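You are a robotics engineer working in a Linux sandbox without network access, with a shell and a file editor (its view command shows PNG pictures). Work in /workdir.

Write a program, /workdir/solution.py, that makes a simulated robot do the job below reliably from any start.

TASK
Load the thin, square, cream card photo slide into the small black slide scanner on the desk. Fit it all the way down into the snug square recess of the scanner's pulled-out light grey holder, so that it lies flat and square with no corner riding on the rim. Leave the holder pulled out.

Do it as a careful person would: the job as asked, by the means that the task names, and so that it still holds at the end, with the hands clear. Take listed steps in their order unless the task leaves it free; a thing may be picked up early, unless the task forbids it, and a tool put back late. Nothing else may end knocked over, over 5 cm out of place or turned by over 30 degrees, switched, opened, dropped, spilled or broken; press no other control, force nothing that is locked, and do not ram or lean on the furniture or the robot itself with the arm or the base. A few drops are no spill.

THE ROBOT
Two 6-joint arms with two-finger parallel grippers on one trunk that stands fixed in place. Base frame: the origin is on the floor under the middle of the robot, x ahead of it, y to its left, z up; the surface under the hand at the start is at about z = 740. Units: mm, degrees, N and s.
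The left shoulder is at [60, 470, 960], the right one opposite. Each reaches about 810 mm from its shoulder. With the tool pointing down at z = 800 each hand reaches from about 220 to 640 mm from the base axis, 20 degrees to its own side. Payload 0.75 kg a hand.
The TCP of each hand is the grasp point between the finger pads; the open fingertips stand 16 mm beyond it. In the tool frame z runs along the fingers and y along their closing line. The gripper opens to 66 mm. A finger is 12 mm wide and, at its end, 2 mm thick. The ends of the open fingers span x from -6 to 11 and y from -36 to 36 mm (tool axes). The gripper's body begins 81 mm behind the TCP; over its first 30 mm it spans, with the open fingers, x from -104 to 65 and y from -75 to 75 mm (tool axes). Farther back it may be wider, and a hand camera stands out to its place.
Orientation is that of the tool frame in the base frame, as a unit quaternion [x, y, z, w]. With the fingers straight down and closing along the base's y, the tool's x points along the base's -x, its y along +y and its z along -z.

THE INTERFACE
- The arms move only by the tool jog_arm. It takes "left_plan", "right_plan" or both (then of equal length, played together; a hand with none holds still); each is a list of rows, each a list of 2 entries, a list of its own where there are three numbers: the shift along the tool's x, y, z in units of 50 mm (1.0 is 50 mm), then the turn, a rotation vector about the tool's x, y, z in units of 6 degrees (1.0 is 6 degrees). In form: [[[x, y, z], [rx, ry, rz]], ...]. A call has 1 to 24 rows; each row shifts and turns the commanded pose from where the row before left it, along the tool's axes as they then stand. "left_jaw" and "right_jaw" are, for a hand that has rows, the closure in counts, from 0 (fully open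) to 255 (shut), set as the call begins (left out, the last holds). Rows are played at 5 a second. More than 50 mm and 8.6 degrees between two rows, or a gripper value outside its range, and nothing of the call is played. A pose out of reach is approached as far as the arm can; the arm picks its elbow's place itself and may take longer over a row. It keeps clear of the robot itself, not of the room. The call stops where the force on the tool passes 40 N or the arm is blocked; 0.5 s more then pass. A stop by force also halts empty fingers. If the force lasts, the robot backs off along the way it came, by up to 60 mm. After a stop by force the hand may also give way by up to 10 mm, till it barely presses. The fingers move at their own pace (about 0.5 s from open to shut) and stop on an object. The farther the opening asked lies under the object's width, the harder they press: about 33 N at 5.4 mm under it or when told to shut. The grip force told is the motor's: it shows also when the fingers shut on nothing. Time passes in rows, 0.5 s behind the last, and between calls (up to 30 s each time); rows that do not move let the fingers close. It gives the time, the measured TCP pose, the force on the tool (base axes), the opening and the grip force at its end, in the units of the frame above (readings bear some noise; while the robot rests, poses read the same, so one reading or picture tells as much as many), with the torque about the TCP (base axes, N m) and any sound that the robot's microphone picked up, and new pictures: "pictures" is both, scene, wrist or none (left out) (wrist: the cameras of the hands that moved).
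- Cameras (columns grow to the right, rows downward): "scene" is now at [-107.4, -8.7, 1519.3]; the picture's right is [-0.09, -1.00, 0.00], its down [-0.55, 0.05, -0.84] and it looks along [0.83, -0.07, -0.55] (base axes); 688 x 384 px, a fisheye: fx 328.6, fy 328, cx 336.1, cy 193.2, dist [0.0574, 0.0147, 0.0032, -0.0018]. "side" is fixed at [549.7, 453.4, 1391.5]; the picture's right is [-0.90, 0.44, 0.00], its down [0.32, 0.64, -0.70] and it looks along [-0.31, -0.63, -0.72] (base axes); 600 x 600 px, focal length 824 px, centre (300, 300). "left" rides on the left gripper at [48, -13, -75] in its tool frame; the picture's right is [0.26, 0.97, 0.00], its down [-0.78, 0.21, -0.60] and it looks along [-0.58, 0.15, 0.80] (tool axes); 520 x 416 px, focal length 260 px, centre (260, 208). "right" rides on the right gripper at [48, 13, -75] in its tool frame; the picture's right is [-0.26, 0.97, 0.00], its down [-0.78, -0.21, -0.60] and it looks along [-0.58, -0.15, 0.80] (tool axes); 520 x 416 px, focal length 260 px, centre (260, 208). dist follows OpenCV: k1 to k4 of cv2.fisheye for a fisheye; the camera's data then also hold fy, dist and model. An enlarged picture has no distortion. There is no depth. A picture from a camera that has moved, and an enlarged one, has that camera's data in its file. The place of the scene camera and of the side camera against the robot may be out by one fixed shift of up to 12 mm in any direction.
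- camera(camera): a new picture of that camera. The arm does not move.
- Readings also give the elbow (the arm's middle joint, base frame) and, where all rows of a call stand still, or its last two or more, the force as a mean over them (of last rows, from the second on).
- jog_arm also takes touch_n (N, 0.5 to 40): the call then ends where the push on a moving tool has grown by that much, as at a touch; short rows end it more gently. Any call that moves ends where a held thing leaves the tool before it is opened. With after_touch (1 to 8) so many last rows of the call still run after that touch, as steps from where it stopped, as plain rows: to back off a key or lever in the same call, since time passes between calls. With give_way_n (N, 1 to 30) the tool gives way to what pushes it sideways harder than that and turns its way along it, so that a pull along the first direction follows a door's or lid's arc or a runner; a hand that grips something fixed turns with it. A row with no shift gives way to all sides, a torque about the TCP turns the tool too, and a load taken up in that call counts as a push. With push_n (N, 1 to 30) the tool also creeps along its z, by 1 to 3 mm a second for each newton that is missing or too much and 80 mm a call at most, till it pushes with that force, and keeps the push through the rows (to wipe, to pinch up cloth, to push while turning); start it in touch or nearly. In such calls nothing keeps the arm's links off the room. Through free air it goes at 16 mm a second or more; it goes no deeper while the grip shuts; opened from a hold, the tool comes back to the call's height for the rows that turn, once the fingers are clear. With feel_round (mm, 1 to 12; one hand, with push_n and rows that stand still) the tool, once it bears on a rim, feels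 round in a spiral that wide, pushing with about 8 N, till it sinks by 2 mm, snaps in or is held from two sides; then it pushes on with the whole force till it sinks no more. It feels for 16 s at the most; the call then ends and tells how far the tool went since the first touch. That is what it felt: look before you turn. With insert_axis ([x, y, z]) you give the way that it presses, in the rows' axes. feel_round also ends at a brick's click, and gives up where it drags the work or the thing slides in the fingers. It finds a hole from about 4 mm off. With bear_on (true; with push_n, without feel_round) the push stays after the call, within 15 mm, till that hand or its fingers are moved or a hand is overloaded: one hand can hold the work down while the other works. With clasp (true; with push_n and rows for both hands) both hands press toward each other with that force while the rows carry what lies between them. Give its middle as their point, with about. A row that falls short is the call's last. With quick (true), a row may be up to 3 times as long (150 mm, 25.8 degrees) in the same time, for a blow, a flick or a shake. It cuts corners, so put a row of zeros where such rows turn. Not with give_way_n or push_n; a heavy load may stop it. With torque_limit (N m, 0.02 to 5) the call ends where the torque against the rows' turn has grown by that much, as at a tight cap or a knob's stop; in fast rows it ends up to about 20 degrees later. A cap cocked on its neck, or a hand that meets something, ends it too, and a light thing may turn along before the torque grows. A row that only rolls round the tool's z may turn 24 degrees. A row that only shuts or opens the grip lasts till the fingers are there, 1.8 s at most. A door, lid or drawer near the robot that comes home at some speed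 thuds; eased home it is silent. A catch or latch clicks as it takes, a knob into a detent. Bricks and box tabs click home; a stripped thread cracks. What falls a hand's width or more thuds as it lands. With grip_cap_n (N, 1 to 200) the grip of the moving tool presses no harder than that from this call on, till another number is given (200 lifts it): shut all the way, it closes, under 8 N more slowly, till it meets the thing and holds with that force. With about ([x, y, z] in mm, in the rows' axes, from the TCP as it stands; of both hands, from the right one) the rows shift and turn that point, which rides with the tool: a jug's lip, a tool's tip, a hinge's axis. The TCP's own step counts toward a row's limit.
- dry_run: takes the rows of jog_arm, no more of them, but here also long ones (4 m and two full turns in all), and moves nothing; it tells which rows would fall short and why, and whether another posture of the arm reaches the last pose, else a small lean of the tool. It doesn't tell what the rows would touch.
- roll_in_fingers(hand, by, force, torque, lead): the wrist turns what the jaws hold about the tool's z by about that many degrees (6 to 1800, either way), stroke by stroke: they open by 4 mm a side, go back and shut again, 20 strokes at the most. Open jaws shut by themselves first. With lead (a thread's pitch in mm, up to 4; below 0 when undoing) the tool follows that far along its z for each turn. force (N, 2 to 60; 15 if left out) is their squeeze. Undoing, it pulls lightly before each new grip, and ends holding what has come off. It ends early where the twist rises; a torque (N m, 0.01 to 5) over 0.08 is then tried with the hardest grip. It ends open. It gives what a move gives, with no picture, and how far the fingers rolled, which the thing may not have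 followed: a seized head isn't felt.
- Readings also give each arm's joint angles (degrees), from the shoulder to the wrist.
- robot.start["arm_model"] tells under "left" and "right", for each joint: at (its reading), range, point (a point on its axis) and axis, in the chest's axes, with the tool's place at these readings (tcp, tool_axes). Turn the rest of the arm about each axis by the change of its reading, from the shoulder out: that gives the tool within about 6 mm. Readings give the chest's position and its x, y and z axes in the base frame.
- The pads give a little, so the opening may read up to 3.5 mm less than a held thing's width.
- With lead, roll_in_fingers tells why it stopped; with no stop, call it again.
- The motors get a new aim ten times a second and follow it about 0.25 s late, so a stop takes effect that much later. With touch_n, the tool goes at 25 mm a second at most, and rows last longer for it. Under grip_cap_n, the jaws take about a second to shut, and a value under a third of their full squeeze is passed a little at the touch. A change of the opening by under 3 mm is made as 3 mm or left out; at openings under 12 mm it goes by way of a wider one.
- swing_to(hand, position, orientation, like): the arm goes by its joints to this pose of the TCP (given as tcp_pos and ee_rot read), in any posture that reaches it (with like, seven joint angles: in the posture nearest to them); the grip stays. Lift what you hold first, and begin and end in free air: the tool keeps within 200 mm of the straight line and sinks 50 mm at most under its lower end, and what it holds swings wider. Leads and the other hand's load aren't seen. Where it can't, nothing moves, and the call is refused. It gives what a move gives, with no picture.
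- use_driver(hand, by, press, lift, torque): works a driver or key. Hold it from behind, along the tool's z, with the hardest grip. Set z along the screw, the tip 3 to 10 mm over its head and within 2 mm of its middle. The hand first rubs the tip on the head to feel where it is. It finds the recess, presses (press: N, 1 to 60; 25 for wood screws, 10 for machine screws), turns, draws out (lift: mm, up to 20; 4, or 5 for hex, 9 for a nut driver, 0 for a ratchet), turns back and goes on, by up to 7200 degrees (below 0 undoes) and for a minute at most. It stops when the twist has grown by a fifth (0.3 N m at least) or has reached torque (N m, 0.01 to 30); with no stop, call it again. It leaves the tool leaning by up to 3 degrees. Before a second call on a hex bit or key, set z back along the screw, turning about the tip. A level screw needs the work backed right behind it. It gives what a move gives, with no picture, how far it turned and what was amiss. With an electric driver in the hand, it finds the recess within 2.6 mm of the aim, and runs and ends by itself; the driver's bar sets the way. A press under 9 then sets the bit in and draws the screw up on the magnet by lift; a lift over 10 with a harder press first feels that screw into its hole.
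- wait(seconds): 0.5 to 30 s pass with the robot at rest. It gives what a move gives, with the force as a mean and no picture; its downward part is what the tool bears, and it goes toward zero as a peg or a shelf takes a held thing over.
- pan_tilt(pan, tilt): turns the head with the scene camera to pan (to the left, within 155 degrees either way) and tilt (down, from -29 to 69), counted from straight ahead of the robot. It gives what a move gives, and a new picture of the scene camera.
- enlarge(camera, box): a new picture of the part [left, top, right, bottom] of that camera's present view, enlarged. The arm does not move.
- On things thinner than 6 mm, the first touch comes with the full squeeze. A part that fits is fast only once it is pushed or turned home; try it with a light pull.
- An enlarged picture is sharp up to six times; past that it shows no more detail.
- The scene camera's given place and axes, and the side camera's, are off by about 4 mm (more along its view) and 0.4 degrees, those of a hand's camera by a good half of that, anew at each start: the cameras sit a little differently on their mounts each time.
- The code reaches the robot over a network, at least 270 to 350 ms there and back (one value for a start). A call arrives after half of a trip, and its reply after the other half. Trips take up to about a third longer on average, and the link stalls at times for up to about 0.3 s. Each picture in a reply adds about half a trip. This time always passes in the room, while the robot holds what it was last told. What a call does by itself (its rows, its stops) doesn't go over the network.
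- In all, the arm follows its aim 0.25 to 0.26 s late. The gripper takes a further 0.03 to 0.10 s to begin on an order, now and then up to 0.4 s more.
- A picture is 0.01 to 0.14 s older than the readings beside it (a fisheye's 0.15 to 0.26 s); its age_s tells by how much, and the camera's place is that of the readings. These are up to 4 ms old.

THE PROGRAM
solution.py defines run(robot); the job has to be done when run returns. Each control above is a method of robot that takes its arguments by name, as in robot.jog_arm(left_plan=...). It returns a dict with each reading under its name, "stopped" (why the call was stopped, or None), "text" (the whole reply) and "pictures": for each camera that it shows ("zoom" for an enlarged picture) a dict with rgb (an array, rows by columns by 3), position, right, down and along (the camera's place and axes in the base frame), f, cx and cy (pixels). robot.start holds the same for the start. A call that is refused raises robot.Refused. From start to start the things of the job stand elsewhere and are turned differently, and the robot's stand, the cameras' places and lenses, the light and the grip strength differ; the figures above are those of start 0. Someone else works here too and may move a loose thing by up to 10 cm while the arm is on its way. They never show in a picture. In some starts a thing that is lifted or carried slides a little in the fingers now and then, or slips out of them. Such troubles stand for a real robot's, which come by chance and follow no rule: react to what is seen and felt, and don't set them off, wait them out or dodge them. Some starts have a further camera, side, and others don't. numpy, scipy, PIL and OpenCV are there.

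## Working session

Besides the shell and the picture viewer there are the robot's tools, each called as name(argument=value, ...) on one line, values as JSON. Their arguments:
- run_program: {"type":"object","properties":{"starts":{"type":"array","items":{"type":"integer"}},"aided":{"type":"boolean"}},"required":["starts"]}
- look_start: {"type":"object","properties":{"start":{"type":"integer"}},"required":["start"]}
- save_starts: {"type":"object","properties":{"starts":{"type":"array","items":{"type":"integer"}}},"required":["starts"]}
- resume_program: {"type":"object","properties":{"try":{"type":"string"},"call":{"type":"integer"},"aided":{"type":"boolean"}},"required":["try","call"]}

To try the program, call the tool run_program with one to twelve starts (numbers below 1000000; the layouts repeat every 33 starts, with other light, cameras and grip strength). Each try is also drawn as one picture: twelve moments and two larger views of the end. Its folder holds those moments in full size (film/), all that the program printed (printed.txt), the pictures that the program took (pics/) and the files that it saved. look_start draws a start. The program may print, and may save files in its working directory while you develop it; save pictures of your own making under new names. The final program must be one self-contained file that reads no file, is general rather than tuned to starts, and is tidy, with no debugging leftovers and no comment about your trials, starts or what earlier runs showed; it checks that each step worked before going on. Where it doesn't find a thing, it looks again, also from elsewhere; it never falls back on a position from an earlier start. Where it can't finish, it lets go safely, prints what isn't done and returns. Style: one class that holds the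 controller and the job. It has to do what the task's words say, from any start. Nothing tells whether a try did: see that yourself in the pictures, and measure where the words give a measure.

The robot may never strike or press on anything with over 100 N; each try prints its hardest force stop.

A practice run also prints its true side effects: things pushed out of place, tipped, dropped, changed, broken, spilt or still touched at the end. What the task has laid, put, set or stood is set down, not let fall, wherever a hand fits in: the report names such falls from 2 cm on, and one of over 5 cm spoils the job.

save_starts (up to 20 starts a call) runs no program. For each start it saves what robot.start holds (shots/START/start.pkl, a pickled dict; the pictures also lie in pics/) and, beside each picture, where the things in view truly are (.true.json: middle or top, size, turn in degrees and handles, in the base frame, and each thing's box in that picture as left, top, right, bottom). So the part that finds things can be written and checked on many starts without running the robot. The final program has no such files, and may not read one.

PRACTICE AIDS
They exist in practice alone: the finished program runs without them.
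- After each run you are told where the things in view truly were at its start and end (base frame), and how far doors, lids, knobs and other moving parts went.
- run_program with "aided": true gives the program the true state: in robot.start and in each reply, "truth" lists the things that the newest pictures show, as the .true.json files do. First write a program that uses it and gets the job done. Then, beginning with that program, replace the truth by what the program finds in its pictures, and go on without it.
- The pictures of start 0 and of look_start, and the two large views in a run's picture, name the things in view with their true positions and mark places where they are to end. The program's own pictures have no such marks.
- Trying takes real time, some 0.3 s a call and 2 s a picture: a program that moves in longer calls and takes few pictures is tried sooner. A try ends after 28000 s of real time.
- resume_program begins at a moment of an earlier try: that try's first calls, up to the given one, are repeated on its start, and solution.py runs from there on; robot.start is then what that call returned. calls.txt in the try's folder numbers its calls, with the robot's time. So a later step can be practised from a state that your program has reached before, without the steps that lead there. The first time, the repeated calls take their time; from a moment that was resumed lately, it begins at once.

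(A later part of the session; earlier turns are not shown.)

View /workdir/pics/mont322.png

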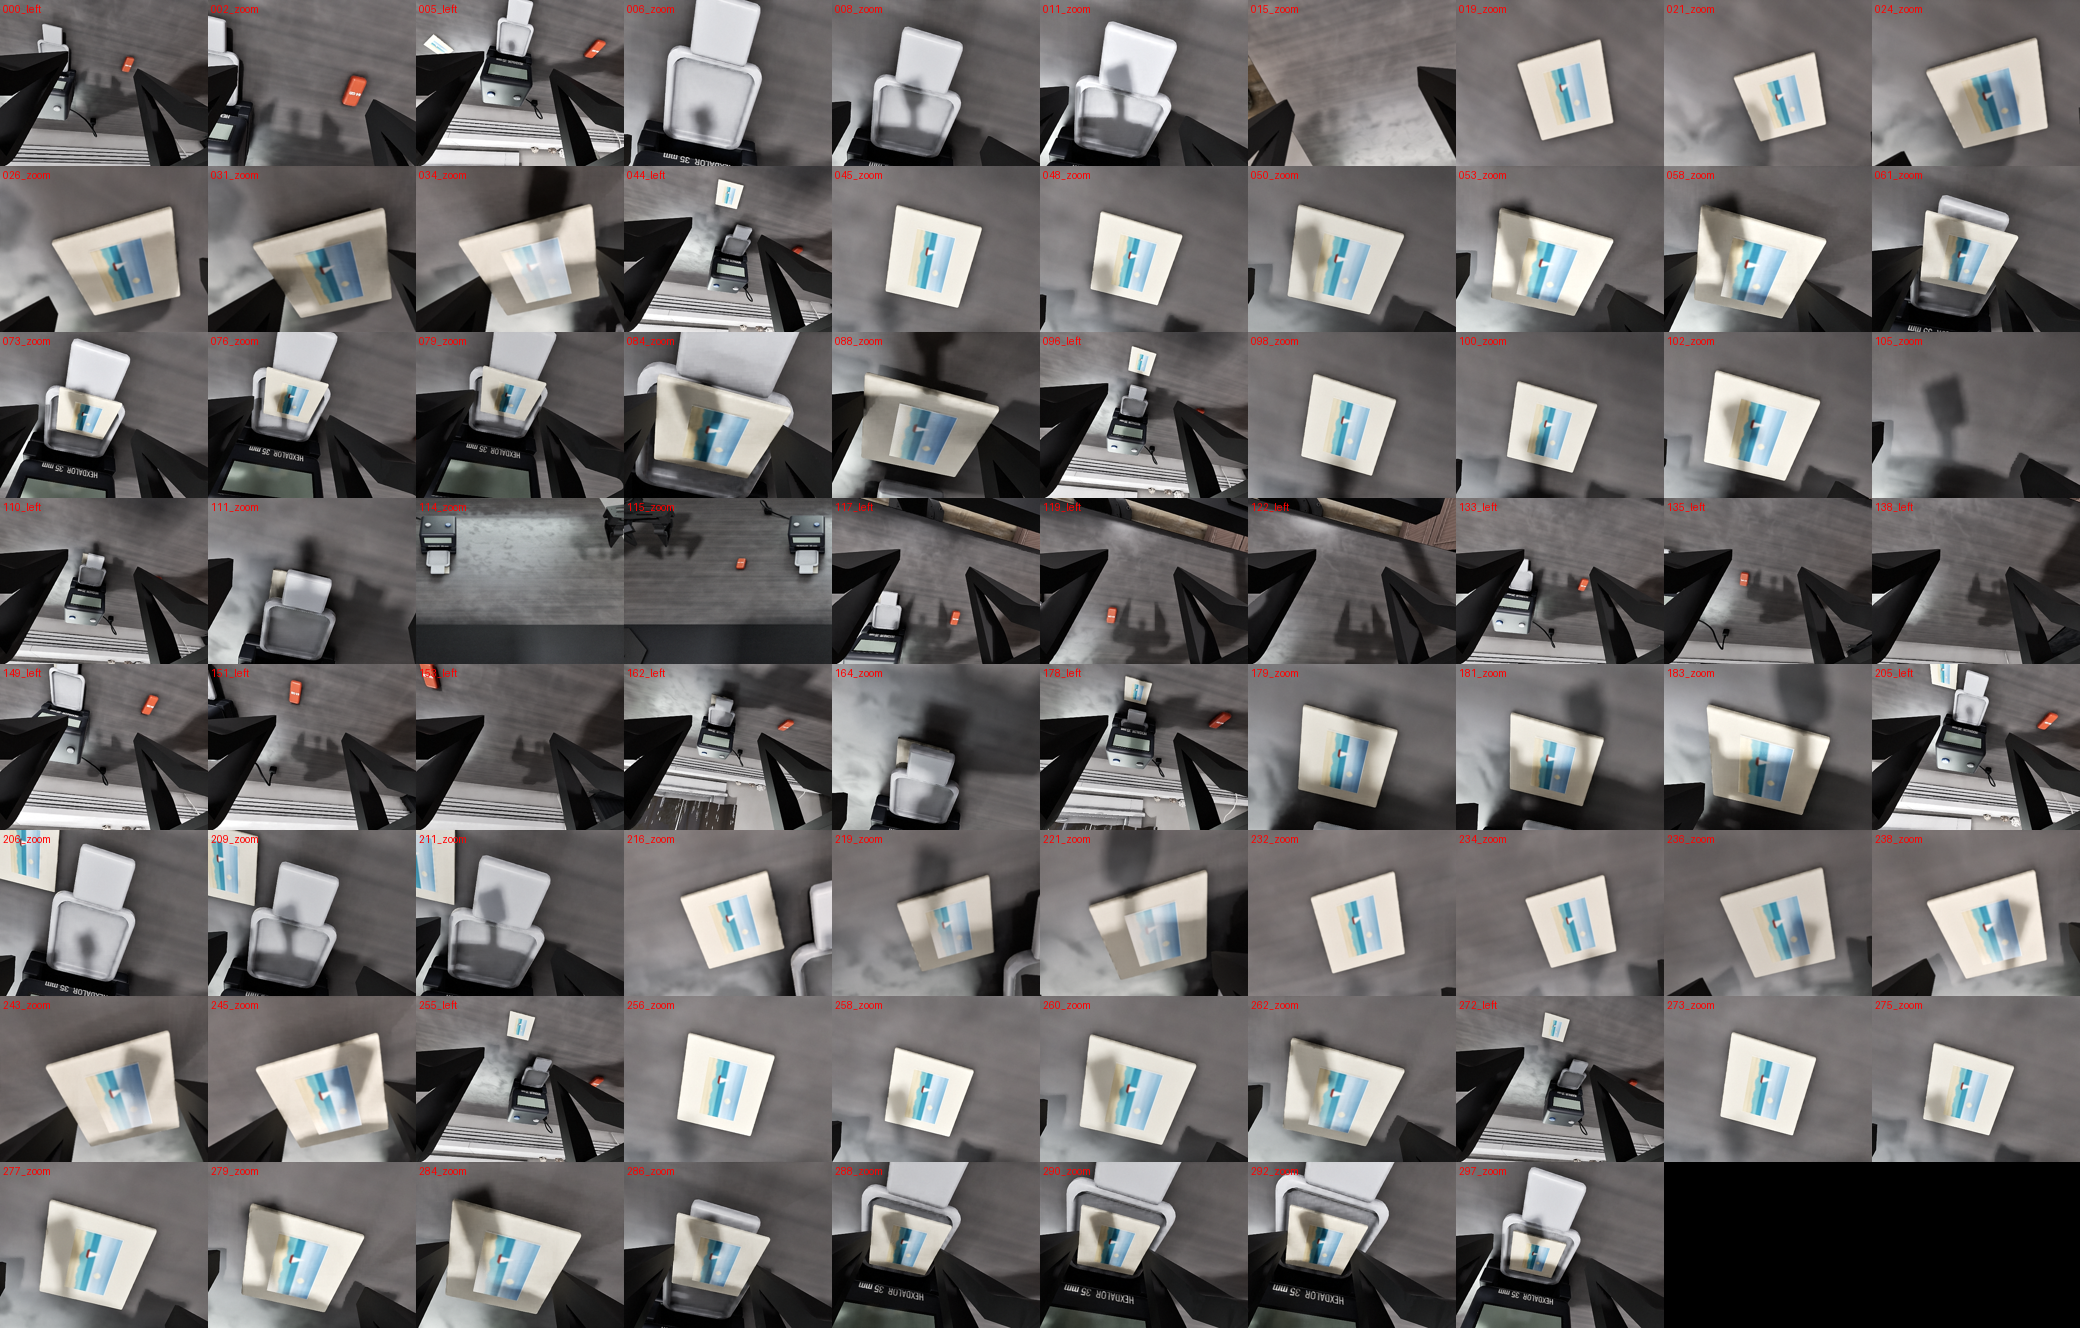

